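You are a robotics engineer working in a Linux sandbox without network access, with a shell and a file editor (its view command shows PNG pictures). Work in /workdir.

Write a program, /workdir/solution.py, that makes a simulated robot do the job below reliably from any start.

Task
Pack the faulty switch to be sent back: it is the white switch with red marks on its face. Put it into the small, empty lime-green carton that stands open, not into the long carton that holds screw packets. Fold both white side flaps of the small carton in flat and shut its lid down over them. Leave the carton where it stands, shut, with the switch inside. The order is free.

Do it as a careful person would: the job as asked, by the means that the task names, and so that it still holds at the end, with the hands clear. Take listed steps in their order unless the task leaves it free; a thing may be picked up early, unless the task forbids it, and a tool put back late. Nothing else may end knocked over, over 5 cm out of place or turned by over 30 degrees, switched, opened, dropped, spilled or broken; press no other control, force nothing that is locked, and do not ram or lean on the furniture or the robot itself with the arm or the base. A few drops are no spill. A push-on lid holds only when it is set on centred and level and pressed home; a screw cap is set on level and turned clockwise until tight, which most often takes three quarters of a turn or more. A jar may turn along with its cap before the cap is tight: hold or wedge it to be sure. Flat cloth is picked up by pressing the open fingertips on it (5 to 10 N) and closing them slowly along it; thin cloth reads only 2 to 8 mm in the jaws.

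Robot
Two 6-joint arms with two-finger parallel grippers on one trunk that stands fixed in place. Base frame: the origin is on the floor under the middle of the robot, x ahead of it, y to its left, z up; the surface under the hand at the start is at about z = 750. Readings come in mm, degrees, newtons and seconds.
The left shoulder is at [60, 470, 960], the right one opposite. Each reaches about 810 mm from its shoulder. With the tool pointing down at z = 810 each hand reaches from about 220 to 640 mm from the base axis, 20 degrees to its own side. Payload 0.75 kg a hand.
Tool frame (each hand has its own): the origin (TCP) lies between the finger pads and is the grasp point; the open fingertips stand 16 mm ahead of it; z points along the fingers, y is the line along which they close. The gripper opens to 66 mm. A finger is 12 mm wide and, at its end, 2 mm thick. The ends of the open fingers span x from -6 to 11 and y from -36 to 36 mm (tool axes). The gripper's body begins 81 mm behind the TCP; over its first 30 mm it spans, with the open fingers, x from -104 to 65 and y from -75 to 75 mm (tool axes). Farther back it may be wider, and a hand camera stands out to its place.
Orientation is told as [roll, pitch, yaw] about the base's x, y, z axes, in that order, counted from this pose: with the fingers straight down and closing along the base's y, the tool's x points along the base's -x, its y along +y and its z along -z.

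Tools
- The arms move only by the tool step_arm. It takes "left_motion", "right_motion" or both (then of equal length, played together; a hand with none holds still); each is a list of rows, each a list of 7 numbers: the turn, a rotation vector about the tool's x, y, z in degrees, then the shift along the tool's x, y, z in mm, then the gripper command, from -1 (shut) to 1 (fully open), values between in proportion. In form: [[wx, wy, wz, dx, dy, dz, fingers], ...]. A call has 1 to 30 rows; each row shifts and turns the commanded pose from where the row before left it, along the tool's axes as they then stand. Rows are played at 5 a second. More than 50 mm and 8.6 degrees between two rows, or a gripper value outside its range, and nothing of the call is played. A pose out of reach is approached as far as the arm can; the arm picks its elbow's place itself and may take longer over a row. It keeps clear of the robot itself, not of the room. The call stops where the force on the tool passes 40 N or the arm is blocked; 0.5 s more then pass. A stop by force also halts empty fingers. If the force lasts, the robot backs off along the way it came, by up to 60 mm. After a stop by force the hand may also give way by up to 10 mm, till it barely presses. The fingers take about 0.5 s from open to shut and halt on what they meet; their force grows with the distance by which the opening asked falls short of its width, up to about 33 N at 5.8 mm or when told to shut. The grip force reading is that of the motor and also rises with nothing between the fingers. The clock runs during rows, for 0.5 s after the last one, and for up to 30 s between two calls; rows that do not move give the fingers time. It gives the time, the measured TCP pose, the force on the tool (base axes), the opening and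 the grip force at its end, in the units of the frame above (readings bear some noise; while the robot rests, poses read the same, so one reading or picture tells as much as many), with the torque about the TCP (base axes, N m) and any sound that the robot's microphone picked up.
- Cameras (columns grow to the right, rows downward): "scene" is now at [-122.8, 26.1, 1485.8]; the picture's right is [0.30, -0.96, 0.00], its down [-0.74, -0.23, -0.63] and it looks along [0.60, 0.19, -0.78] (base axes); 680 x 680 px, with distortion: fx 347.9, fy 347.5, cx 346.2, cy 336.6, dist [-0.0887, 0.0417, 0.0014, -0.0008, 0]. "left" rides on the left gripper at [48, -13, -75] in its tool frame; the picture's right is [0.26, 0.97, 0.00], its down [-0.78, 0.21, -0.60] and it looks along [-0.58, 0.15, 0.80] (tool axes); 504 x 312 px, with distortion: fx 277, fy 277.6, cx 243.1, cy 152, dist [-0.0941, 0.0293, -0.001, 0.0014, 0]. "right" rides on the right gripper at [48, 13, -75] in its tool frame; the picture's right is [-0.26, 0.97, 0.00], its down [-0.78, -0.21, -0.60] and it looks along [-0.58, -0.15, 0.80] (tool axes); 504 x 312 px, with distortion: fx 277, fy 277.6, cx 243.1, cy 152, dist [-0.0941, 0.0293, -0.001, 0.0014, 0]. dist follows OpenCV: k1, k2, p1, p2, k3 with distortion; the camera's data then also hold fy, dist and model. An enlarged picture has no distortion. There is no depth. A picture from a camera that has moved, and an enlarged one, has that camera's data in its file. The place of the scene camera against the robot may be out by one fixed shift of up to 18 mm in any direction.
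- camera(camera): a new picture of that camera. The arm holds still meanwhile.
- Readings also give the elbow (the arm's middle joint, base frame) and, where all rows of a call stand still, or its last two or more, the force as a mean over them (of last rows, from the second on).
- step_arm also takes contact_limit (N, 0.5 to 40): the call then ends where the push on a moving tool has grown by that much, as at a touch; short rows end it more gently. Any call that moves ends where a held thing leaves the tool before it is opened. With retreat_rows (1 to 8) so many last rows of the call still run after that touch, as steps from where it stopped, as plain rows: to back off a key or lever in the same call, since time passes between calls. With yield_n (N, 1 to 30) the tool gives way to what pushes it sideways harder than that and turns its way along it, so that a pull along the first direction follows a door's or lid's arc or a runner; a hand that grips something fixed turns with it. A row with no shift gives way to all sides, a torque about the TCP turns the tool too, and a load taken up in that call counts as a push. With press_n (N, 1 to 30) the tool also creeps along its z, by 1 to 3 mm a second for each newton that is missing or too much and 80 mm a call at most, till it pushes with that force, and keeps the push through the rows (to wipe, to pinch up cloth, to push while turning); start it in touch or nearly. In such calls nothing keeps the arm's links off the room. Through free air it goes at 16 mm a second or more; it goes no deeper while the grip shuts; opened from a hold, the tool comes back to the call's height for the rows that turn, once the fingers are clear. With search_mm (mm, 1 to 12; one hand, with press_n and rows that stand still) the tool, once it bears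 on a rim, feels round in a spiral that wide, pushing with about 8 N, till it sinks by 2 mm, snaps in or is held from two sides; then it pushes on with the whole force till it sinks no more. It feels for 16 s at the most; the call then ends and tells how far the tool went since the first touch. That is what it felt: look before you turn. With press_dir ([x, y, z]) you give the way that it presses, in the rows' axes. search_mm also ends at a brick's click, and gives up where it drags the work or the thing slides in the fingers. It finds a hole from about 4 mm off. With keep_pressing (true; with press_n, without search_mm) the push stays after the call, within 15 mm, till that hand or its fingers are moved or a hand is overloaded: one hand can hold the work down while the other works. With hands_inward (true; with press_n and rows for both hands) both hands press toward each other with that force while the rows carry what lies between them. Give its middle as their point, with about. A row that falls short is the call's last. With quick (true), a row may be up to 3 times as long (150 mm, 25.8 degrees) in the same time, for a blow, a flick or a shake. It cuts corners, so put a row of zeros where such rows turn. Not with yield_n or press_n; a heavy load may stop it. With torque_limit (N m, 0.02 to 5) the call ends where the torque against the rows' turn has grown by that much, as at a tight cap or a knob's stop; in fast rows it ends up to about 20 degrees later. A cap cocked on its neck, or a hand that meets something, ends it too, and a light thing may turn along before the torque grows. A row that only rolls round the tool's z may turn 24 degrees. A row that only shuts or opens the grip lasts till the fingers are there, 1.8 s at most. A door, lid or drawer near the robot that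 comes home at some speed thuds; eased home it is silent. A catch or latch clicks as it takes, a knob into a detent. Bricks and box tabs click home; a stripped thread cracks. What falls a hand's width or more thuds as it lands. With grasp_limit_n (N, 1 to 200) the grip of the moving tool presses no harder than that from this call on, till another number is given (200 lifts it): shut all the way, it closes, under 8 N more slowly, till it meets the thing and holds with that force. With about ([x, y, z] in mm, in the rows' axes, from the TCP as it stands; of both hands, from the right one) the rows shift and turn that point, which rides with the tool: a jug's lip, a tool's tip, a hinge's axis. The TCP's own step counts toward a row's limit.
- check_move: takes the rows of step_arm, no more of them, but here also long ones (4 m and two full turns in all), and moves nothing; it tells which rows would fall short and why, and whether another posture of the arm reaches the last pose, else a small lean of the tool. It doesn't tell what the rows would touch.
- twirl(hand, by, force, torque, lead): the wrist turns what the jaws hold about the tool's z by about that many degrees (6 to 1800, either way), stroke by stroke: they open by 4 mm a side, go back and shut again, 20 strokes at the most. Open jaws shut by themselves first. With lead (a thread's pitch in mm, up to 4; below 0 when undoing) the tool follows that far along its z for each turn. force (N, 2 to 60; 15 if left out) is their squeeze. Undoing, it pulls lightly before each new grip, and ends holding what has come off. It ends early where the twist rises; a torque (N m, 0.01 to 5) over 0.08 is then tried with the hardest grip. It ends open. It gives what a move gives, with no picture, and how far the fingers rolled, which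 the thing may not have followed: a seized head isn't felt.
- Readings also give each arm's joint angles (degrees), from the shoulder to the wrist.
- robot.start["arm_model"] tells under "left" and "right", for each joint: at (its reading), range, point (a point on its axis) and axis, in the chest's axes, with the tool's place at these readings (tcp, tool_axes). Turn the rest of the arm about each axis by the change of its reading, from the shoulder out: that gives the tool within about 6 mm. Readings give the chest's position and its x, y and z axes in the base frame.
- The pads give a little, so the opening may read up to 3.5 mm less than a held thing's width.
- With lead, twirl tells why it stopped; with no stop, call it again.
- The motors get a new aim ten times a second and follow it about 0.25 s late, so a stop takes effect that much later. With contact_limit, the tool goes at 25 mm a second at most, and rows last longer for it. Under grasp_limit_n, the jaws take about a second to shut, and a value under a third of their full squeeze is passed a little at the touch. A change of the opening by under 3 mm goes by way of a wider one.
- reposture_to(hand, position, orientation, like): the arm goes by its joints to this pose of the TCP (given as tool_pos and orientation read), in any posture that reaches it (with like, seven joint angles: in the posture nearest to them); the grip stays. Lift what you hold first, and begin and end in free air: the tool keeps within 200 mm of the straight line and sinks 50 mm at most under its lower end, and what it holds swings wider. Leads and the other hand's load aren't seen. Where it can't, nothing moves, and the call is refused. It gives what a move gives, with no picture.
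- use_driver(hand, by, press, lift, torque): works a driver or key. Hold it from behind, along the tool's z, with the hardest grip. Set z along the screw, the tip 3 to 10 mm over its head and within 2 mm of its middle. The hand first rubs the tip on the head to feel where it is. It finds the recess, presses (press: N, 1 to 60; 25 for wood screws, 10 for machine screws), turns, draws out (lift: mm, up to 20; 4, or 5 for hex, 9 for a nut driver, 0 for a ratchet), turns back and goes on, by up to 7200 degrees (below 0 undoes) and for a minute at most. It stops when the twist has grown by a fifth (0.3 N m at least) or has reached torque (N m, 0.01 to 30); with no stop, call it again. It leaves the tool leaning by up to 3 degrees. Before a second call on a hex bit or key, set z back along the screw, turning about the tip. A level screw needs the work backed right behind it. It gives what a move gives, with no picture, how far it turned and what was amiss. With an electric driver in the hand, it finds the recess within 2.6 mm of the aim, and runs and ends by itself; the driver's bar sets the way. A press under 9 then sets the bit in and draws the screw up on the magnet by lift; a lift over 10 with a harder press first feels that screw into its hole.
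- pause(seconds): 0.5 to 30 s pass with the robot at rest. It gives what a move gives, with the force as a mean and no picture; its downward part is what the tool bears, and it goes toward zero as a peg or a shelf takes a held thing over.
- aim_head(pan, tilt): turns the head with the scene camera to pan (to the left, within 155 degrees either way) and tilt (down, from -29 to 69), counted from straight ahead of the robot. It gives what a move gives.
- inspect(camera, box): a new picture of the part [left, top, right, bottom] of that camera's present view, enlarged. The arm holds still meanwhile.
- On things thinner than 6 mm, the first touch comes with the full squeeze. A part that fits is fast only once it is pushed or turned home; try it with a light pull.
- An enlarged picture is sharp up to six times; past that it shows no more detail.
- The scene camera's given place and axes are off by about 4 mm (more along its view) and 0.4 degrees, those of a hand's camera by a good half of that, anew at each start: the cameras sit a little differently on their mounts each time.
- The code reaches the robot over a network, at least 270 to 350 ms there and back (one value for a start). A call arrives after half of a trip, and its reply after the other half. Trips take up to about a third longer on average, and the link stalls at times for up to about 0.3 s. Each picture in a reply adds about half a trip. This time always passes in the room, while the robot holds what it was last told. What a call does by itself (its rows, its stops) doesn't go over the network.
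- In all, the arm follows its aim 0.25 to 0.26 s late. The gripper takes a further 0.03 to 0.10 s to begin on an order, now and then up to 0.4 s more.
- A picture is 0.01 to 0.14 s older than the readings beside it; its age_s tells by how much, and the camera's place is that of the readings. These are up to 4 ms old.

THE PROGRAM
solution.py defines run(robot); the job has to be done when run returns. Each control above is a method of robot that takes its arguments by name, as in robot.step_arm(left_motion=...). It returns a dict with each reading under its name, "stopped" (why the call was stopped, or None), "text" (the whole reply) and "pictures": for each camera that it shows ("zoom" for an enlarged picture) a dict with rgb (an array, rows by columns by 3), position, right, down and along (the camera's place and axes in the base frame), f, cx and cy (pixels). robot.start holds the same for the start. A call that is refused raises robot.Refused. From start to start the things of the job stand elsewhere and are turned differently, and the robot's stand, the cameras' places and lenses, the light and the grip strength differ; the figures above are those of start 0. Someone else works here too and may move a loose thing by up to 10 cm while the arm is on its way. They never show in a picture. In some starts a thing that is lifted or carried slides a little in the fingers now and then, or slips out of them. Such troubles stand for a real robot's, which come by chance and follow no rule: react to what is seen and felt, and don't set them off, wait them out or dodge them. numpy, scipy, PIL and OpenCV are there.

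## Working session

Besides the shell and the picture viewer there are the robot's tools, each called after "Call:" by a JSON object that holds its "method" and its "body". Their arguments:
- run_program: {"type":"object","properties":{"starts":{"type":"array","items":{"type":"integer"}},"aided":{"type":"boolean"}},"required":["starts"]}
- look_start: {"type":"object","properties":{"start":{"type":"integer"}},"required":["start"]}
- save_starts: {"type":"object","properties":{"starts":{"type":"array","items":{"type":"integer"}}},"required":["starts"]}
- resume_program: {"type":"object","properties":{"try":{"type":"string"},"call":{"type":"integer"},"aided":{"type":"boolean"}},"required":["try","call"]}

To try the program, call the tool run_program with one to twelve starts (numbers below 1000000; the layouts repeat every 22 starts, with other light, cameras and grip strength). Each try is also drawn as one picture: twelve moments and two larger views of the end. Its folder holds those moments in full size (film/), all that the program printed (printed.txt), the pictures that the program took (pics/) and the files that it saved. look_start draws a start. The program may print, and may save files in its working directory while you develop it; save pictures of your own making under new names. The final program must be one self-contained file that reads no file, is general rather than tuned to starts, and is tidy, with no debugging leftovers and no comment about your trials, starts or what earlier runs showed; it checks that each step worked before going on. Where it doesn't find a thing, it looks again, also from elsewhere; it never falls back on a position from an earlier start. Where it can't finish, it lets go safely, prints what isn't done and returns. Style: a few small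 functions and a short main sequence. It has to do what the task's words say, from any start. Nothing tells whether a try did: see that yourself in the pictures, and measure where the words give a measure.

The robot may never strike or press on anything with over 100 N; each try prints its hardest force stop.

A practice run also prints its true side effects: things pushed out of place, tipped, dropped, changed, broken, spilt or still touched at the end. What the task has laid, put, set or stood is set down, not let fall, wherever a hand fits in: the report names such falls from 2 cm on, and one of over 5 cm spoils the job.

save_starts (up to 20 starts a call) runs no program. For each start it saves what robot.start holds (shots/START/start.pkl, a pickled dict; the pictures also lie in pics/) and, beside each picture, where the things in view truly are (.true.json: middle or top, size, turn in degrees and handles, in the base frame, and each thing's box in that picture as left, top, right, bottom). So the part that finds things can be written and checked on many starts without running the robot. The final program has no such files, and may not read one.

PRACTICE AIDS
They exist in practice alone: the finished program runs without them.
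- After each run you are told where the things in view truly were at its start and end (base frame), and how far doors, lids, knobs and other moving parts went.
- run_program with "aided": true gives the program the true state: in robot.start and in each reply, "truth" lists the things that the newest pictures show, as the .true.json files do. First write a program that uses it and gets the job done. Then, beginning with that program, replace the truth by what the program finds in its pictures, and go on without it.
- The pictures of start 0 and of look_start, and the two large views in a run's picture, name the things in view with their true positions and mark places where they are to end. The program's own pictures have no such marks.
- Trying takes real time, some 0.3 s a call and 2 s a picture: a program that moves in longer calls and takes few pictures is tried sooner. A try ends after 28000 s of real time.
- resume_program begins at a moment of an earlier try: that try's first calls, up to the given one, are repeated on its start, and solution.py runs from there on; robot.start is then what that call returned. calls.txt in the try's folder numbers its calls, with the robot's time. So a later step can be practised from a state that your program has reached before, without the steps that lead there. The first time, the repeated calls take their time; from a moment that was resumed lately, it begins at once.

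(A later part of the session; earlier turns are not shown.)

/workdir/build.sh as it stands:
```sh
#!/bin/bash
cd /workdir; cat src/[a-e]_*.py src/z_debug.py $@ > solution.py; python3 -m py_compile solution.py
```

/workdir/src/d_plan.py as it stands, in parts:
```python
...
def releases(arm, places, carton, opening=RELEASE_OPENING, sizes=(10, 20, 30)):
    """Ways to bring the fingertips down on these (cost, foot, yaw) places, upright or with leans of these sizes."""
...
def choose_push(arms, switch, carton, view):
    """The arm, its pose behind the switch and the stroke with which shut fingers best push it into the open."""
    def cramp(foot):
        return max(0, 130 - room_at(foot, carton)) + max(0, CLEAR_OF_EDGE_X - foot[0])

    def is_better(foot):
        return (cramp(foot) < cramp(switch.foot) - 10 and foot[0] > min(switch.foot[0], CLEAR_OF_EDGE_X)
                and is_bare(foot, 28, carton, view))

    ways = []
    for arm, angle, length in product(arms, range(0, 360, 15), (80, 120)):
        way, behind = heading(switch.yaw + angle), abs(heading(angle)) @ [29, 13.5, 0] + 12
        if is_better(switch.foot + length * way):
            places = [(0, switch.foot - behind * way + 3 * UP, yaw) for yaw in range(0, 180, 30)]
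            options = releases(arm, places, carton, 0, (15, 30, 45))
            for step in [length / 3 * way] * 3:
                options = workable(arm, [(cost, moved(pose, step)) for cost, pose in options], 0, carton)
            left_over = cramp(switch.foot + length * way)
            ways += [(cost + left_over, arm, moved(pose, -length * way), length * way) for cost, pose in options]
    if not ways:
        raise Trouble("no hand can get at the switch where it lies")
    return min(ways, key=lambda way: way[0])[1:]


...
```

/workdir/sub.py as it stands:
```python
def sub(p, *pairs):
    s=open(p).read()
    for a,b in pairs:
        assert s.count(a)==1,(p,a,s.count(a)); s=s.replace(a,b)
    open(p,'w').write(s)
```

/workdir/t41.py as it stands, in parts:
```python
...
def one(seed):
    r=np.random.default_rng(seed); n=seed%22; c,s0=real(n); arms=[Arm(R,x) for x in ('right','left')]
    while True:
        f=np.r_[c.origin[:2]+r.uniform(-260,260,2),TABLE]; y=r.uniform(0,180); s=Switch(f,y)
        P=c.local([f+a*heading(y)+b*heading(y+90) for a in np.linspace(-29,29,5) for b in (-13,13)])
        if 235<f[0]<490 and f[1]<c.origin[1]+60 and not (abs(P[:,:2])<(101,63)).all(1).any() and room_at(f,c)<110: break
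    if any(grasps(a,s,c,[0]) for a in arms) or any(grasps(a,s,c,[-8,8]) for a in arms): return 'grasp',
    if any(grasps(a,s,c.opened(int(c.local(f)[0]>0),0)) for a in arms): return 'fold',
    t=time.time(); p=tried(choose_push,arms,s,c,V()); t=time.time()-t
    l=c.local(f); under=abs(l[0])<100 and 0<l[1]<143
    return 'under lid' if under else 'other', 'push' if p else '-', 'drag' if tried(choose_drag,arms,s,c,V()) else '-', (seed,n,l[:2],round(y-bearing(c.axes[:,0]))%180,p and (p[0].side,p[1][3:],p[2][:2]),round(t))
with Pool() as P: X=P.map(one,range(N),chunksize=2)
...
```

Call:
{"method": "run_program", "body": {"starts": [21,6,13], "aided": true}}

```text
start 21: the program ran to its end; ended at 173 s after 69 calls; force stops 0; side effects: none; picture: runs/037_start21/film.png
truly, at the start (base frame, mm): red-crossed returned switch middle [297.0, -282.0, 758.0], turned -72.0 degrees; small lime carton middle [307.0, -93.0, 782.0], turned 70.0 degrees; small lime carton left flap middle [260.0, -204.0, 838.0], turned to 130.0 degrees (shut 0.0, open 175.0); small lime carton right flap middle [341.0, 22.0, 838.0], turned to 130.0 degrees (shut 0.0, open 175.0); small lime carton lid middle [207.0, -57.0, 870.0], turned to 130.2 degrees (shut 0.0, open 170.0); green card scrap middle [460.0, -66.0, 753.0], its own corners [[431.0, -50.0, 753.0], [466.0, -98.0, 753.0], [489.0, -82.0, 752.0], [454.0, -34.0, 754.0]], 100% lying open; clear wrapper middle [504.0, 117.0, 755.0], its own corners [[445.0, 136.0, 753.0], [515.0, 54.0, 753.0], [564.0, 100.0, 755.0], [496.0, 178.0, 757.0]], 98% lying open; blue bottle cap middle [260.0, 260.0, 758.0], turned -90.0 degrees; piano switch rocker middle [297.0, -282.0, 769.0], turned to 0.0 degrees (shut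 0.0, open 10.0); clear wrapper middle [548.0, 11.0, 755.0], its own corners [[502.0, -14.0, 752.0], [576.0, -32.0, 764.0], [595.0, 32.0, 752.0], [517.0, 55.0, 754.0]], 95% lying open; clear wrapper middle [484.0, -175.0, 754.0], its own corners [[513.0, -232.0, 752.0], [530.0, -133.0, 752.0], [460.0, -117.0, 755.0], [435.0, -213.0, 752.0]], 98% lying open; clear wrapper middle [499.0, 214.0, 756.0], its own corners [[441.0, 188.0, 756.0], [547.0, 173.0, 753.0], [557.0, 239.0, 760.0], [452.0, 257.0, 753.0]], 100% lying open; piano switch rocker middle [609.0, -66.0, 771.0], turned to 0.0 degrees (shut 0.0, open 10.0); blanking plate middle [468.0, -565.0, 782.0], turned -97.0 degrees; piano switch rocker middle [579.0, -377.0, 771.0], turned to 0.0 degrees (shut 0.0, open 10.0); blanking plate middle [404.0, -576.0, 768.0], turned 180.0 degrees
truly, at the end (base frame, mm): red-crossed returned switch middle [313.0, -94.0, 760.0], turned 159.0 degrees; small lime carton middle [309.0, -90.0, 782.0], turned 70.0 degrees; small lime carton left flap middle [262.0, -201.0, 838.0], turned to 130.1 degrees (shut 0.0, open 175.0); small lime carton right flap middle [343.0, 25.0, 838.0], turned to 130.1 degrees (shut 0.0, open 175.0); small lime carton lid middle [209.0, -54.0, 870.0], turned to 130.2 degrees (shut 0.0, open 170.0); blanking plate middle [468.0, -565.0, 782.0], turned -97.0 degrees; blanking plate middle [404.0, -576.0, 768.0], turned 180.0 degrees; blanking plate middle [453.0, -573.0, 766.0], turned 37.0 degrees; blanking plate middle [456.0, -600.0, 765.0], turned -180.0 degrees; blanking plate middle [492.0, -561.0, 764.0], turned -96.0 degrees; green bottle cap middle [441.0, -638.0, 762.0], turned -90.0 degrees; spare phone middle [264.0, -618.0, 755.0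], turned -82.0 degrees; blanking plate middle [526.0, -589.0, 774.0], turned 152.0 degrees; socket insert middle [521.0, -578.0, 760.0], turned 7.0 degrees; fennel sachet middle [455.0, -639.0, 754.0], its own corners [[414.0, -604.0, 754.0], [414.0, -674.0, 754.0], [495.0, -674.0, 754.0], [495.0, -604.0, 754.0]], 100% lying open; piano switch rocker middle [579.0, -377.0, 771.0], turned to 0.0 degrees (shut 0.0, open 10.0)
truly, parts that move: small lime carton left flap turns from 0 (shut) to 175 (open) degrees: 130 at the start, 130 to 130.1 on the way, 130.1 at the end; small lime carton right flap turns from 0 (shut) to 175 (open) degrees: 130 at the start, 130 to 130.1 on the way, 130.1 at the end; small lime carton lid turns from 0 (shut) to 170 (open) degrees: 130.2 at the start, 130.2 to 130.2 on the way, 130.2 at the end; piano switch rocker turns from 0 (shut) to 10 (open) degrees: 0 at the start, 0 to 0 on the way, -0 at the end; piano switch rocker turns from 0 (shut) to 10 (open) degrees: 0 at the start, 0 to 0 on the way, 0 at the end; piano switch rocker turns from 0 (shut) to 10 (open) degrees: 0 at the start, 0 to 0 on the way, 0 at the end; piano switch rocker turns from 0 (shut) to 10 (open) degrees: 0 at the start, 0 to 0 on the way, 0 at the end; red tester power switch turns from -7 (shut) to 7 (open) degrees: -7 at the start, -7 to -7 on the way, -7 at the end
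True

start 6: the program ran to its end; ended at 203 s after 85 calls; force stops 0; side effects: none; picture: runs/037_start6/film.png
truly, at the start (base frame, mm): red-crossed returned switch middle [420.0, -26.0, 758.0], turned 83.0 degrees; small lime carton middle [284.0, 105.0, 782.0], turned -101.0 degrees; small lime carton left flap middle [313.0, 222.0, 838.0], turned to 130.0 degrees (shut 0.0, open 175.0); small lime carton right flap middle [268.0, -14.0, 838.0], turned to 130.0 degrees (shut 0.0, open 175.0); small lime carton lid middle [389.0, 85.0, 870.0], turned to 130.2 degrees (shut 0.0, open 170.0); piano switch rocker middle [420.0, -26.0, 769.0], turned to 0.0 degrees (shut 0.0, open 10.0); green card scrap middle [510.0, -16.0, 753.0], its own corners [[481.0, 0.0, 753.0], [516.0, -48.0, 753.0], [539.0, -32.0, 752.0], [504.0, 16.0, 754.0]], 100% lying open; clear wrapper middle [534.0, -125.0, 754.0], its own corners [[563.0, -182.0, 752.0], [580.0, -83.0, 752.0], [510.0, -67.0, 755.0], [485.0, -163.0, 752.0]], 98% lying open; clear wrapper middle [598.0, 61.0, 755.0], its own corners [[552.0, 36.0, 752.0], [626.0, 18.0, 764.0], [645.0, 82.0, 752.0], [567.0, 105.0, 754.0]], 95% lying open; clear wrapper middle [554.0, 167.0, 755.0], its own corners [[495.0, 186.0, 753.0], [565.0, 104.0, 753.0], [614.0, 150.0, 755.0], [546.0, 228.0, 757.0]], 98% lying open; piano switch rocker middle [659.0, -16.0, 771.0], turned to 0.0 degrees (shut 0.0, open 10.0); blue bottle cap middle [345.0, 411.0, 758.0], turned -90.0 degrees; wrapped piano switch middle [659.0, -16.0, 761.0], turned -35.0 degrees; clear switch sleeve middle [675.0, -27.0, 761.0], its own corners [[614.0, -11.0, 762.0], [712.0, -79.0, 757.0], [736.0, -45.0, 757.0], [639.0, 24.0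, 762.0]], 85% lying open; piano switch rocker middle [667.0, -146.0, 771.0], turned to 0.0 degrees (shut 0.0, open 10.0); wrapped piano switch middle [667.0, -146.0, 761.0], turned -110.0 degrees
truly, at the end (base frame, mm): red-crossed returned switch middle [278.0, 80.0, 760.0], turned 170.0 degrees; small lime carton middle [284.0, 105.0, 782.0], turned -101.0 degrees; small lime carton left flap middle [313.0, 222.0, 838.0], turned to 130.0 degrees (shut 0.0, open 175.0); small lime carton right flap middle [268.0, -14.0, 838.0], turned to 130.0 degrees (shut 0.0, open 175.0); small lime carton lid middle [389.0, 85.0, 870.0], turned to 130.2 degrees (shut 0.0, open 170.0); blue bottle cap middle [345.0, 411.0, 758.0], turned -90.0 degrees; blanking plate middle [454.0, -526.0, 768.0], turned 180.0 degrees; spare phone middle [314.0, -568.0, 755.0], turned -82.0 degrees; blanking plate middle [518.0, -515.0, 782.0], turned -97.0 degrees; blanking plate middle [503.0, -523.0, 766.0], turned 37.0 degrees; blanking plate middle [506.0, -550.0, 765.0], turned -180.0 degrees; earbud case lid middle [399.0, -668.0, 774.0], turned to -0.0 degrees (shut 0.0, open 100.0); green bottle cap middle [491.0, -588.0, 762.0], turned -90.0 degrees; blanking plate middle [542.0, -511.0, 764.0], turned -96.0 degrees; earbud case middle [399.0, -666.0, 760.0], turned -42.0 degrees; fennel sachet middle [505.0, -589.0, 754.0], its own corners [[464.0, -554.0, 754.0], [464.0, -624.0, 754.0], [545.0, -624.0, 754.0], [545.0, -554.0, 754.0]], 100% lying open
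truly, parts that move: small lime carton left flap turns from 0 (shut) to 175 (open) degrees: 130 at the start, 130 to 130 on the way, 130 at the end; small lime carton right flap turns from 0 (shut) to 175 (open) degrees: 130 at the start, 130 to 130 on the way, 130 at the end; small lime carton lid turns from 0 (shut) to 170 (open) degrees: 130.2 at the start, 130.2 to 130.2 on the way, 130.2 at the end; piano switch rocker turns from 0 (shut) to 10 (open) degrees: 0 at the start, 0 to 1.9 on the way, 1.9 at the end; piano switch rocker turns from 0 (shut) to 10 (open) degrees: 0 at the start, 0 to 0 on the way, 0 at the end; piano switch rocker turns from 0 (shut) to 10 (open) degrees: 0 at the start, 0 to 0 on the way, 0 at the end; earbud case lid turns from 0 (shut) to 100 (open) degrees: -0 at the start, -0 to -0 on the way, -0 at the end; piano switch rocker turns from 0 (shut) to 10 (open) degrees: 0 at the start, 0 to 10 on the way, 10 at the end
True

start 13: the program ran to its end; ended at 176 s after 77 calls; force stops 0; side effects: cover was pushed out of place; picture: runs/037_start13/film.png
truly, at the start (base frame, mm): red-crossed returned switch middle [455.0, -357.0, 758.0], turned 29.0 degrees; small lime carton middle [437.0, -191.0, 784.0], turned 67.0 degrees; small lime carton left flap middle [383.0, -299.0, 839.0], turned to 130.2 degrees (shut 0.0, open 175.0); small lime carton right flap middle [476.0, -77.0, 839.0], turned to 130.0 degrees (shut 0.0, open 175.0); small lime carton lid middle [337.0, -149.0, 869.0], turned to 130.4 degrees (shut 0.0, open 170.0); piano switch rocker middle [455.0, -357.0, 769.0], turned to 0.0 degrees (shut 0.0, open 10.0); spare phone middle [364.0, -518.0, 755.0], turned -82.0 degrees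; blue bottle cap middle [395.0, 183.0, 758.0], turned -90.0 degrees; blanking plate middle [504.0, -476.0, 768.0], turned 180.0 degrees; green card scrap middle [560.0, 34.0, 753.0], its own corners [[531.0, 50.0, 753.0], [566.0, 2.0, 753.0], [589.0, 18.0, 752.0], [554.0, 66.0, 754.0]], 100% lying open; blanking plate middle [568.0, -465.0, 782.0], turned -97.0 degrees; blanking plate middle [553.0, -473.0, 766.0], turned 37.0 degrees; earbud case lid middle [449.0, -618.0, 774.0], turned to -0.0 degrees (shut 0.0, open 100.0); blanking plate middle [556.0, -500.0, 765.0], turned -180.0 degrees; clear wrapper middle [584.0, -75.0, 754.0], its own corners [[613.0, -132.0, 752.0], [630.0, -33.0, 752.0], [560.0, -17.0, 755.0], [535.0, -113.0, 752.0]], 98% lying open; green bottle cap middle [541.0, -538.0, 762.0], turned -90.0 degrees
truly, at the end (base frame, mm): red-crossed returned switch middle [434.0, -189.0, 762.0], turned -18.0 degrees; small lime carton middle [437.0, -190.0, 784.0], turned 67.0 degrees; small lime carton left flap middle [384.0, -298.0, 839.0], turned to 130.2 degrees (shut 0.0, open 175.0); small lime carton right flap middle [476.0, -76.0, 839.0], turned to 130.1 degrees (shut 0.0, open 175.0); small lime carton lid middle [337.0, -148.0, 869.0], turned to 130.6 degrees (shut 0.0, open 170.0); spare phone middle [364.0, -518.0, 755.0], turned -82.0 degrees; earbud case lid middle [449.0, -618.0, 774.0], turned to -0.0 degrees (shut 0.0, open 100.0); blanking plate middle [503.0, -474.0, 754.0], turned -170.0 degrees; earbud case middle [449.0, -616.0, 760.0], turned -42.0 degrees; blanking plate middle [568.0, -465.0, 782.0], turned -97.0 degrees; blanking plate middle [553.0, -473.0, 765.0], turned 37.0 degrees; green bottle cap middle [541.0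, -538.0, 762.0], turned -90.0 degrees; blanking plate middle [556.0, -500.0, 765.0], turned -180.0 degrees; fennel sachet middle [555.0, -539.0, 754.0], its own corners [[514.0, -504.0, 754.0], [514.0, -574.0, 754.0], [595.0, -574.0, 754.0], [595.0, -504.0, 754.0]], 100% lying open; blanking plate middle [592.0, -461.0, 764.0], turned -96.0 degrees; blanking plate middle [626.0, -489.0, 774.0], turned 152.0 degrees
truly, parts that move: small lime carton left flap turns from 0 (shut) to 175 (open) degrees: 130.2 at the start, 130.2 to 130.2 on the way, 130.2 at the end; small lime carton right flap turns from 0 (shut) to 175 (open) degrees: 130 at the start, 130 to 130.1 on the way, 130.1 at the end; small lime carton lid turns from 0 (shut) to 170 (open) degrees: 130.4 at the start, 130.4 to 130.6 on the way, 130.6 at the end; piano switch rocker turns from 0 (shut) to 10 (open) degrees: 0 at the start, 0 to 0 on the way, -0 at the end; earbud case lid turns from 0 (shut) to 100 (open) degrees: -0 at the start, -0 to -0 on the way, -0 at the end; piano switch rocker turns from 0 (shut) to 10 (open) degrees: 0 at the start, 0 to 0 on the way, 0 at the end; piano switch rocker turns from 0 (shut) to 10 (open) degrees: 0 at the start, 0 to 0 on the way, 0 at the end; piano switch rocker turns from 0 (shut) to 10 (open) degrees: 0 at the start, 0 to 0 on the way, 0 at the end
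True
```

```bash
cd /workdir && for s in 21 6 13; do echo == $s; grep -v "^fit\|^sight" runs/037_start$s/log.txt | awk '/^push/{p=1} p' | head -32 | cut -c1-210; done
```

```text
== 21
push right [ 260.1 -275.   756.   -20.9   21.5   60. ] [117.7 -23.2   0. ]
play r 80.9 travel<push [ 272 -283  781  -21   22   60] err [ 2.4  2.3 -0.3] Fz 5.1 gap 0.0   T [307 -93 782] 70 0 [130 130 130.2] sw [297 -282 758] -72 0
play r 82.1 travel<push [ 271 -285  779  -21   21   60] err [ 0.4  0.6 -1.6] Fz -9.4 gap 0.0   T [307 -93 782] 70 0 [130 130 130.2] sw [297 -282 758] -72 0
play r 83.2 press<push [ 261 -276  765  -21   22   59] err [ 0.8 -0.5  1.1] Fz 6.0 gap 0.0   T [307 -93 782] 70 0 [130 130 130.2] sw [297 -282 758] -72 0
play r 84.3 press<push [ 261 -274  761  -21   22   59] err [0.5 0.7 0.4] Fz 8.7 gap 0.0   T [307 -93 782] 70 0 [130 130 130.2] sw [297 -282 758] -72 0
play r 85.4 press<push [ 261 -274  761  -21   22   60] err [1.  0.7 2.6] Fz 13.9 gap 0.0   T [307 -93 782] 70 0 [130 130 130.2] sw [297 -282 758] -71 0
play r 86.4 press<push [ 263 -273  761  -21   22   60] err [2.7 1.9 4.7] Fz 22.5 gap 0.0   T [307 -93 782] 70 0 [130 130 130.2] sw [299 -281 758] -72 1
play r 87.5 press<push [ 264 -274  763  -20   22   60] err [ 1.2 -1.3 -0.5] Fz -9.9 gap 0.0   T [307 -93 782] 70 0 [130 130 130.2] sw [300 -281 758] -72 0
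play r 91.6 push<advance [ 377 -296  765  -21   22   61] err [-4.4  1.6  1.5] Fz 9.2 gap 0.0   T [307 -93 782] 70 0 [130 130 130.2] sw [408 -297 758] -69 0
play r 94.9 rise<travel [ 461 -381  969  -21   21   62] err [-0.3 -0.2 -1. ] Fz -3.8 gap 0.0   T [307 -93 782] 70 0 [130 130 130.2] sw [405 -299 758] -65 0
play r 97.9 travel<park [ 348 -472 1061    0    1    0] err [-1.8 -2.   0.8] Fz 6.6 gap 0.0   T [307 -93 782] 70 0 [130 130 130.2] sw [405 -299 758] -65 0
spot [ 406.4 -298.7  750. ] -64.6
spot [ 406.3 -298.7  750. ] -64.7
routes (np.float64(28.3), 'right', array([ 407., -300.,  754.,    2.,   -5.,  115.]), array([307., -92., 757.,  -2.,  10., -20.]))
play r 123.9 travel<line_up [ 412 -310  842    2   -5  115] err [ 1.2 -0.9  1.5] Fz 6.5 gap 45.8   T [307 -93 782] 70 0 [130 130 130.2] sw [405 -299 758] -65 0
spot [ 400.9 -296.9  754.6] -64.2
play r 125.7 line_up<pick_up [ 403 -301  805    2   -5  116] err [0.2 0.  0.4] Fz 5.6 gap 45.8   T [307 -93 782] 70 0 [130 130 130.2] sw [405 -299 758] -65 0
spot [ 401.5 -296.7  754.1] -64.1
play r 127.8 pick_up<advance [ 401 -297  772    2   -5  116] err [ 0.1 -0.9 -0.8] Fz 5.4 gap 45.8   T [307 -93 782] 70 0 [130 130 130.2] sw [405 -299 758] -65 0
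play r 128.8 press<pick_up [ 402 -299  765    2   -5  116] err [-0.  -1.3 -0.4] Fz 4.9 gap 45.8   T [307 -93 782] 70 0 [130 130 130.2] sw [405 -299 758] -65 0
play r 129.9 press<pick_up [ 402 -299  763    2   -5  116] err [-0.  -1.2 -0.3] Fz 6.0 gap 45.8   T [307 -93 782] 70 0 [130 130 130.2] sw [405 -299 758] -65 0
play r 131.0 press<pick_up [ 402 -298  760    2   -5  116] err [ 0.1 -0.9 -0.8] Fz 5.1 gap 45.8   T [307 -93 782] 70 0 [130 130 130.2] sw [405 -299 758] -65 0
play r 132.1 press<pick_up [ 402 -299  757    2   -5  116] err [ 0.2 -1.1 -0.7] Fz 6.5 gap 45.6   T [307 -93 782] 70 0 [130 130 130.2] sw [405 -299 758] -65 0
play r 133.1 press<pick_up [ 403 -299  757    2   -5  116] err [ 0.6 -1.   1.8] Fz 12.1 gap 45.0   T [307 -93 782] 70 0 [130 130 130.2] sw [405 -299 758] -65 0
play r 134.1 press<pick_up [ 403 -298  757    2   -5  116] err [ 1.1 -0.8  4.3] Fz 16.6 gap 44.5   T [307 -93 782] 70 0 [130 130 130.2] sw [405 -299 758] -65 0
play r 135.2 press<pick_up [ 403 -298  757    2   -5  116] err [ 1.5 -0.7  6.6] Fz 21.3 gap 44.2   T [307 -93 782] 70 0 [130 130 130.2] sw [405 -299 758] -65 0
play r 136.2 press<pick_up [ 403 -298  757    2   -5  116] err [-0.3 -0.1  0. ] Fz 10.4 gap 44.7   T [307 -93 782] 70 0 [130 130 130.2] sw [405 -299 758] -65 0
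grip r 138.1 pick_up<advance [ 403 -298  757    2   -5  116] err  Fz 6.9 gap 24.0   T [307 -93 782] 70 0 [130 130 130.2] sw [406 -298 759] -65 1
play r 141.2 rise<travel [ 395 -281  966    2   -5  116] err [-0.3 -0.2 -4.1] Fz -7.9 gap 24.0   T [307 -93 782] 70 0 [130 130 130.2] sw [397 -280 967] -64 1
play r 146.3 travel<carry [ 316 -128  970   -2   10  -19] err [1.3 0.4 0.2] Fz -3.7 gap 24.0   T [307 -93 782] 70 0 [130 130 130.2] sw [320 -130 975] 160 8
play r 149.6 travel<set_down [ 312 -109  846   -2   10  -20] err [ 1.5 -2.  -0.6] Fz 6.0 gap 24.0   T [307 -93 782] 70 0 [130 130 130.2] sw [317 -111 851] 158 8
play r 151.9 set_down<carry [308 -95 771  -2   9 -19] err [ 0.6 -0.6 -1.1] Fz 4.0 gap 24.0   T [307 -93 782] 70 0 [130 130 130.2] sw [314 -97 776] 159 8
== 6
push right [426.6  17.2 756.   -6.3  44.6 -30. ] [ -14.7 -119.1    0. ]
play r 92.8 travel<push [426  -5 782  -7  45 -30] err [-4.5  2.6  1. ] Fz 7.3 gap 0.0   T [284 105 782] -101 0 [130 130 130.2] sw [420 -26 758] 83 0
play r 94.0 travel<push [428  -5 780  -7  44 -30] err [-2.1  2.8 -0.9] Fz 6.3 gap 0.0   T [284 105 782] -101 0 [130 130 130.2] sw [420 -26 758] 83 0
play r 95.4 travel<push [428  -7 779  -6  45 -30] err [-1.7  0.9 -2.3] Fz -4.8 gap 0.0   T [284 105 782] -101 0 [130 130 130.2] sw [420 -26 758] 83 0
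play r 96.6 press<push [425  20 764  -6  45 -30] err [-1.9  2.6  0.2] Fz 5.6 gap 0.0   T [284 105 782] -101 0 [130 130 130.2] sw [420 -26 759] 83 0
play r 97.9 press<push [426  21 762  -7  45 -30] err [-0.5  3.3  1.5] Fz 8.4 gap 0.0  click T [284 105 782] -101 0 [130 130 130.2] sw [421 -26 760] 83 5
play r 99.0 press<push [426  21 763  -6  45 -30] err [-0.1  3.6  4.1] Fz 6.7 gap 0.0   T [284 105 782] -101 0 [130 130 130.2] sw [421 -26 760] 83 5
play r 100.2 press<push [427  21 763  -6  45 -30] err [0.3 3.6 6.6] Fz 10.6 gap 0.0   T [284 105 782] -101 0 [130 130 130.2] sw [421 -25 760] 83 5
play r 101.3 press<push [427  21 763  -6  45 -30] err [0.7 3.9 9.1] Fz 10.9 gap 0.0   T [284 105 782] -101 0 [130 130 130.2] sw [422 -25 760] 83 4
play r 102.5 press<push [428  21 763  -6  45 -30] err [ 1.2  4.1 11.7] Fz 12.4 gap 0.0   T [284 105 782] -101 0 [130 130 130.2] sw [422 -25 760] 83 4
play r 103.6 press<push [427  20 763  -7  45 -31] err [-0.9 -1.2 -2.7] Fz -4.5 gap 0.0   T [284 105 782] -101 0 [130 130 130.2] sw [421 -26 760] 83 4
play r 107.8 push<advance [411 -98 763  -7  45 -31] err [-1.   0.5 -0.1] Fz -10.4 gap 0.0   T [284 105 782] -101 0 [130 130 130.2] sw [385 -130 759] 44 0
play r 111.8 rise<travel [ 441 -312  970   -7   46  -31] err [-2.  -2.6  0. ] Fz -8.9 gap 0.0   T [284 105 782] -101 0 [130 130 130.2] sw [385 -130 758] 44 0
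play r 114.8 travel<park [ 351 -475 1065    1    1    0] err [ 0.8 -4.7  4.7] Fz -2.0 gap 0.0   T [284 105 782] -101 0 [130 130 130.2] sw [385 -130 758] 44 0
spot [ 383.9 -128.2  750. ] -136.0
spot [ 383.8 -128.3  750. ] -136.0
routes (np.float64(27.5), 'right', array([ 384., -128.,  754.,    0.,    0.,   44.]), array([279.,  84., 755.,   0.,   0., 169.]))
play r 139.6 travel<line_up [ 367 -136  842    0    0   45] err [-3.9  4.3  2.6] Fz 5.6 gap 46.2   T [284 105 782] -101 0 [130 130 130.2] sw [385 -130 758] 44 0
play r 140.9 travel<line_up [ 371 -140  839    0    0   44] err [-0.6  1.  -0.1] Fz 6.2 gap 46.2   T [284 105 782] -101 0 [130 130 130.2] sw [385 -130 758] 44 0
spot [ 385.3 -127.5  751.4] -137.1
play r 143.1 line_up<pick_up [ 382 -131  802    0    0   43] err [1.9 1.8 1.8] Fz 3.3 gap 46.2   T [284 105 782] -101 0 [130 130 130.2] sw [385 -130 758] 44 0
play r 144.5 line_up<pick_up [ 381 -133  799    0    0   43] err [ 0.8 -0.8 -1.7] Fz 1.2 gap 46.2   T [284 105 782] -101 0 [130 130 130.2] sw [385 -130 758] 44 0
spot [ 385.2 -127.1  751.4] -137.2
play r 146.7 pick_up<advance [ 383 -127  771    0    0   43] err [-2.2  0.   0.8] Fz 4.2 gap 46.2   T [284 105 782] -101 0 [130 130 130.2] sw [385 -130 758] 44 0
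play r 147.9 press<pick_up [ 384 -127  764    0    0   43] err [-0.8  0.1  1.2] Fz 4.8 gap 46.2   T [284 105 782] -101 0 [130 130 130.2] sw [385 -130 758] 44 0
play r 149.0 press<pick_up [ 385 -126  762    0    0   43] err [-0.1  0.7  1.6] Fz 4.2 gap 46.2   T [284 105 782] -101 0 [130 130 130.2] sw [385 -130 758] 44 0
play r 150.2 press<pick_up [ 386 -125  760    0    0   43] err [1.3 2.1 1.7] Fz 4.6 gap 46.2   T [284 105 782] -101 0 [130 130 130.2] sw [385 -130 758] 44 0
play r 151.3 press<pick_up [ 384 -127  755    0    0   43] err [-0.8 -0.1 -0. ] Fz 5.3 gap 46.2   T [284 105 782] -101 0 [130 130 130.2] sw [385 -130 758] 44 0
play r 152.4 press<pick_up [ 384 -127  752    0    0   43] err [-0.8 -0.  -0.6] Fz 4.2 gap 46.2   T [284 105 782] -101 0 [130 130 130.2] sw [385 -130 758] 44 0
play r 153.5 press<pick_up [ 385 -126  750    0    0   43] err [-0.   0.7 -0.3] Fz 4.8 gap 46.2   T [284 105 782] -101 0 [130 130 130.2] sw [385 -130 758] 44 0
play r 154.6 press<pick_up [ 385 -127  748    0    0   43] err [0.1 0.4 0.3] Fz 5.1 gap 46.2   T [284 105 782] -101 0 [130 130 130.2] sw [385 -130 758] 44 0
play r 155.8 press<pick_up [ 385 -127  748    0    0   42] err [0.3 0.4 2.8] Fz 8.8 gap 46.2   T [284 105 782] -101 0 [130 130 130.2] sw [385 -130 758] 44 0
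== 13
push right [ 479.2 -319.8  756.   -40.7   19.2   30. ] [-86.2 -83.5   0. ]
play r 92.3 travel<push [ 503 -331  782  -41   19   30] err [ 0.9 -0.4  1. ] Fz 4.4 gap 0.0   T [437 -191 784] 67 1 [130.2 130 130.4] sw [455 -357 758] 29 0
play r 93.4 press<push [ 483 -326  763  -40   19   29] err [ 3.5 -6.2 -0.2] Fz -5.9 gap 0.0   T [437 -191 784] 67 1 [130.2 130 130.4] sw [455 -357 758] 29 0
play r 94.5 press<push [ 482 -325  763  -40   19   29] err [ 2.4 -5.3  2.1] Fz 0.0 gap 0.0   T [437 -191 784] 67 1 [130.2 130 130.4] sw [455 -357 758] 29 0
play r 95.6 press<push [ 482 -325  763  -40   19   29] err [ 2.5 -5.2  4.7] Fz 11.5 gap 0.0   T [437 -191 784] 67 1 [130.2 130 130.4] sw [455 -357 758] 29 0
play r 96.6 press<push [ 482 -325  763  -40   20   29] err [ 2.8 -5.1  7.1] Fz 16.7 gap 0.0   T [437 -191 784] 67 1 [130.2 130 130.4] sw [455 -357 758] 29 0
play r 97.7 press<push [ 482 -325  763  -40   19   29] err [ 2.9 -5.2  9.5] Fz 20.3 gap 0.0   T [437 -191 784] 67 1 [130.2 130 130.4] sw [455 -357 758] 29 0
play r 98.9 press<push [ 481 -324  764  -41   20   29] err [-0.9  0.8 -2.2] Fz -2.7 gap 0.0   T [437 -191 784] 67 1 [130.2 130 130.4] sw [455 -357 758] 29 0
play r 103.2 push<advance [ 398 -403  763  -40   20   29] err [ 2.9  4.1 -0.4] Fz -3.9 gap 0.0   T [437 -191 784] 67 1 [130.2 130 130.4] sw [365 -407 759] -2 0
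play r 107.1 rise<travel [ 582 -493  959   -6   19   29] err [  1.1   1.7 -10.7] Fz -6.2 gap 0.0   T [437 -191 784] 67 1 [130.2 130 130.4] sw [364 -407 758] -4 0
play r 110.0 travel<park [ 347 -470 1064    1    0    0] err [-2.8 -0.   4.2] Fz 4.9 gap 0.0   T [437 -191 784] 67 1 [130.2 130 130.4] sw [364 -407 758] -4 0
spot [ 357.2 -404.9  750. ] 176.3
spot [ 357. -405.  750.] 176.3
routes (np.float64(55.7), 'right', array([ 357., -403.,  754.,    1.,   12.,   -4.]), array([ 432., -188.,  755.,    0.,    0.,  -22.]))
play r 128.9 travel<line_up [ 342 -418  842    2   12   -3] err [3.7 1.6 4.8] Fz 7.4 gap 45.8   T [437 -191 784] 67 1 [130.2 130 130.4] sw [364 -407 758] -4 0
play r 130.2 travel<line_up [ 340 -418  837    1   12   -4] err [1.3 1.7 0.3] Fz 5.8 gap 45.8   T [437 -191 784] 67 1 [130.2 130 130.4] sw [364 -407 758] -4 0
spot [ 360.7 -398.1  753.7] -4.1
play r 132.3 line_up<pick_up [ 349 -405  799    1   12   -4] err [-3.3 -0.6 -2.4] Fz 4.8 gap 45.8   T [437 -191 784] 67 1 [130.2 130 130.4] sw [364 -407 758] -4 0
play r 133.7 line_up<pick_up [ 351 -404  801    0   12   -4] err [-1.6  1.3 -1.1] Fz 1.7 gap 45.8   T [437 -191 784] 67 1 [130.2 130 130.4] sw [364 -407 758] -4 0
spot [ 361.3 -399.8  753.5] 175.9
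play r 135.9 pick_up<advance [ 359 -400  771    0   12   -4] err [-2.3  0.4 -1.2] Fz 6.5 gap 45.8   T [437 -191 784] 67 1 [130.2 130 130.4] sw [364 -407 758] -4 0
play r 136.9 press<pick_up [ 361 -398  765    1   12   -4] err [-0.4 -0.5 -0.1] Fz 6.6 gap 45.8   T [437 -191 784] 67 1 [130.2 130 130.4] sw [364 -407 758] -4 0
play r 138.0 press<pick_up [ 362 -398  762    1   12   -4] err [ 0.9 -0.8 -0.3] Fz 7.1 gap 45.8   T [437 -191 784] 67 1 [130.2 130 130.4] sw [364 -407 758] -4 0
play r 139.1 press<pick_up [ 362 -399  761    1   12   -4] err [ 0.3 -0.9  1. ] Fz 11.3 gap 45.8   T [437 -191 784] 67 1 [130.2 130 130.4] sw [364 -407 758] -4 0
play r 140.2 press<pick_up [ 362 -399  761    1   12   -4] err [ 0.6 -1.   3.2] Fz 24.2 gap 46.0   T [437 -191 784] 67 1 [130.2 130 130.4] sw [364 -407 758] -4 0
play r 141.3 press<pick_up [ 362 -399  761    1   12   -4] err [ 0.1  0.  -0.1] Fz 15.1 gap 46.0   T [437 -191 784] 67 1 [130.2 130 130.4] sw [364 -407 758] -4 0
grip r 143.2 pick_up<advance [ 363 -398  760    1   12   -4] err  Fz 6.8 gap 25.0   T [437 -191 784] 67 1 [130.2 130 130.4] sw [365 -408 759] -4 1
play r 146.4 rise<travel [ 357 -442  970    1   11   -4] err [-2.  -0.1 -0.3] Fz -9.6 gap 24.2   T [437 -191 784] 67 1 [130.2 130 130.4] sw [358 -451 970] -4 3
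play r 149.3 travel<carry [ 434 -191  968    0    0  -23] err [ 2.2 -2.7 -1.8] Fz -6.0 gap 24.4   T [437 -191 784] 67 1 [130.2 130 130.4] sw [434 -192 968] -23 7
play r 152.7 travel<set_down [ 433 -188  844    0   -1  -22] err [ 0.9 -0.1 -1.2] Fz 5.7 gap 24.2   T [437 -191 784] 67 1 [130.2 130 130.4] sw [433 -190 844] -22 7
play r 155.0 set_down<carry [ 433 -190  768    0    0  -22] err [ 1.6 -1.5 -2.1] Fz 5.4 gap 24.2   T [437 -191 784] 67 1 [130.2 130 130.4] sw [434 -191 768] -22 6
play r 156.0 press<set_down [ 433 -190  763    0    0  -22] err [ 1.6 -1.5  0.2] Fz 9.8 gap 24.2   T [437 -191 783] 67 1 [130.2 130 130.4] sw [434 -191 762] -22 6
```

View /workdir/runs/037_start13/film.png

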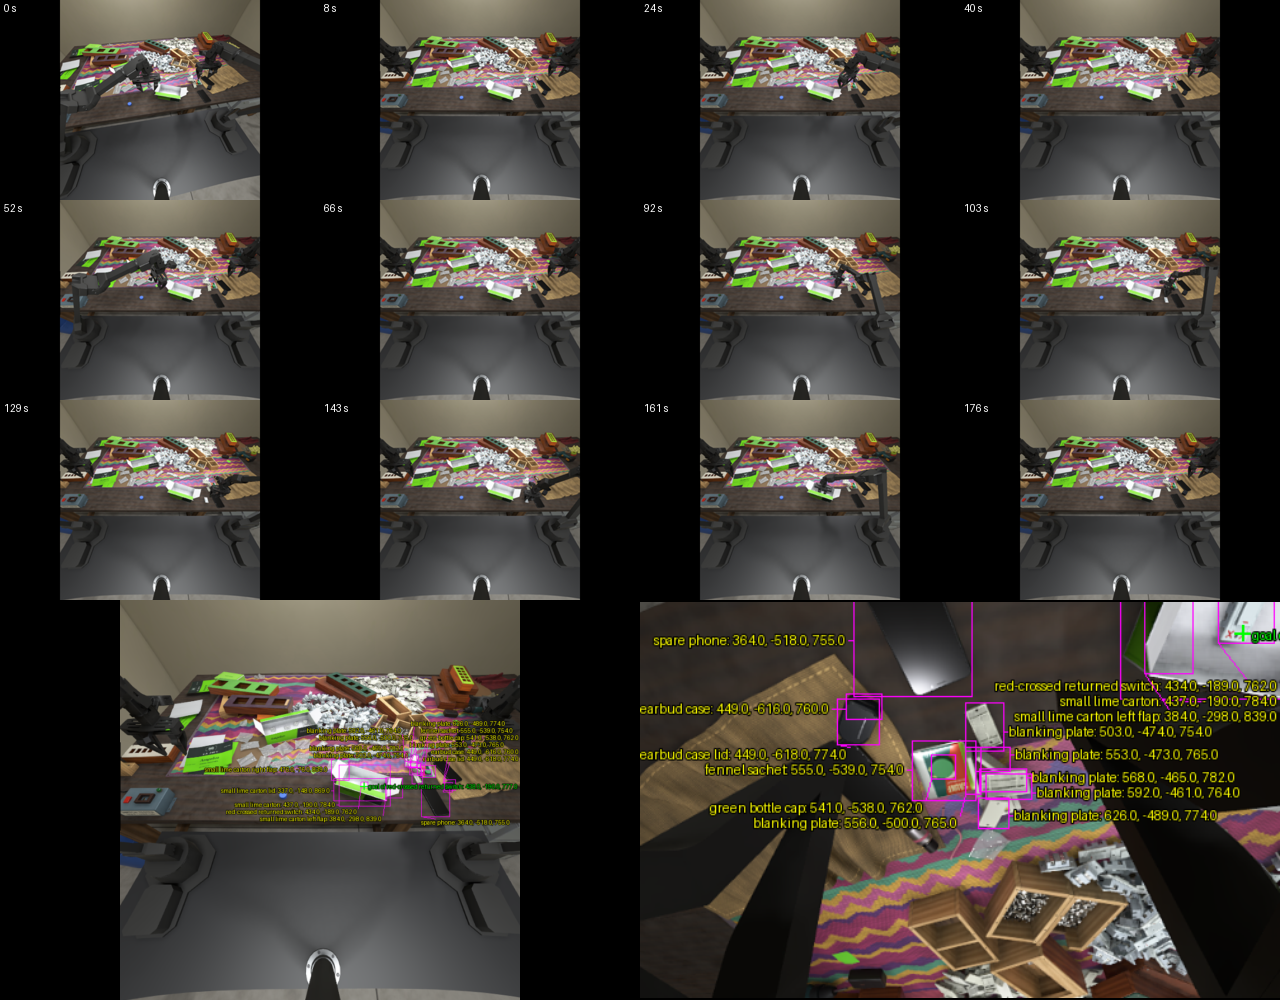

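```bash
cd /workdir && python3 - <<'EOF'
from sub import sub
sub('src/d_plan.py',("options = releases(arm, places, carton, 0, (15, 30, 45))","options = releases(arm, places, carton, 0, (15, 25, 35))"))
EOF
sed -i "s/'drag' if tried(choose_drag,arms,s,c,V()) else '-'/'-'/" t41.py; head -20 t22.py; time timeout 560 python3 t41.py 120
```

```text
import sys,glob,json
seeds=eval(sys.argv[1]); sys.argv[1]='[]'
from t16 import *
def real(s):
    T=[]
    for f in glob.glob(f'shots/{s}/pics/*.true.json'):
        d=json.load(open(f)); T+= d if isinstance(d,list) else d.get('things',[])
    g={x['name']:x for x in T}; c=g['small lime carton']; w=g['red-crossed returned switch']
    return Carton(np.array([*c['centre'][:2],TABLE]),rotation(c['yaw']*UP)),Switch(np.array([*w['centre'][:2],TABLE]),w['yaw'])
PL=np.array(list(product(np.arange(100,181,10.),np.arange(-620,621,10.),[840.])))
def room(pose,op,n=7):
    pts=((PL-pose[:3])@hand_axes(pose))[:,None]; lo,hi=swept_boxes(op)
    d=np.linalg.norm(pts-np.clip(pts,lo[:n],hi[:n]),axis=2); return round(d.min()),int(d.min(0).argmin())
def one(seed):
    c,s=real(int(seed)) if isinstance(seed,str) else layout(seed); arms=[Arm(R,x) for x in ('right','left')]
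    out=[]
    for p in range(3):
        a,path=choose_fold(arms,c,p); r=[room(q,0) for q in path]
        if min(r)[0]<30: out.append((p,a.side,path[0],r[:3]))
    return repr(seed),c.origin[:2],round(bearing(c.axes[:,0])),*out
Counter({('grasp',): 95, ('under lid', '-', '-'): 11, ('other', 'push', '-'): 9, ('other', '-', '-'): 3, ('fold',): 2})
push - 11 11 [120.  81.] 113 ('right', array([-19.,  29., 150.]), array([-69., -98.])) 7
push - 24 2 [ 25. -98.] 178 ('right', array([  8.,  13., 180.]), array([  28., -117.])) 2
- - 31 9 [-17. 148.] 56 None 10
push - 73 7 [-57. -85.] 16 ('right', array([-29.,  20.,  30.]), array([114.,  38.])) 8
push - 74 8 [ -7. -94.] 159 ('left', array([-15., -20., -60.]), array([ 68., -99.])) 6
- - 77 11 [-21. 150.] 132 None 6
push - 84 18 [-135.   20.] 98 ('right', array([ -7.,  34., 120.]), array([75., 29.])) 10
push - 87 21 [ 63. -91.] 155 ('right', array([-26.,  23.,  60.]), array([40., 69.])) 10
push - 103 15 [-53. -94.] 162 ('right', array([-28.,  21.,  60.]), array([ -29., -117.])) 11
- - 106 18 [-55. 176.] 105 None 10
push - 110 0 [-131.  -34.] 82 ('right', array([16., 31., 60.]), array([111., -45.])) 11
push - 117 7 [  57. -102.] 1 ('right', array([-1., 25., 30.]), array([114.,  36.])) 12
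real	3m2.446s
user	5m52.712s
sys	0m0.235s
```

```bash
cd /workdir && ./build.sh exp/hem.py
```

```text
(no output)
```

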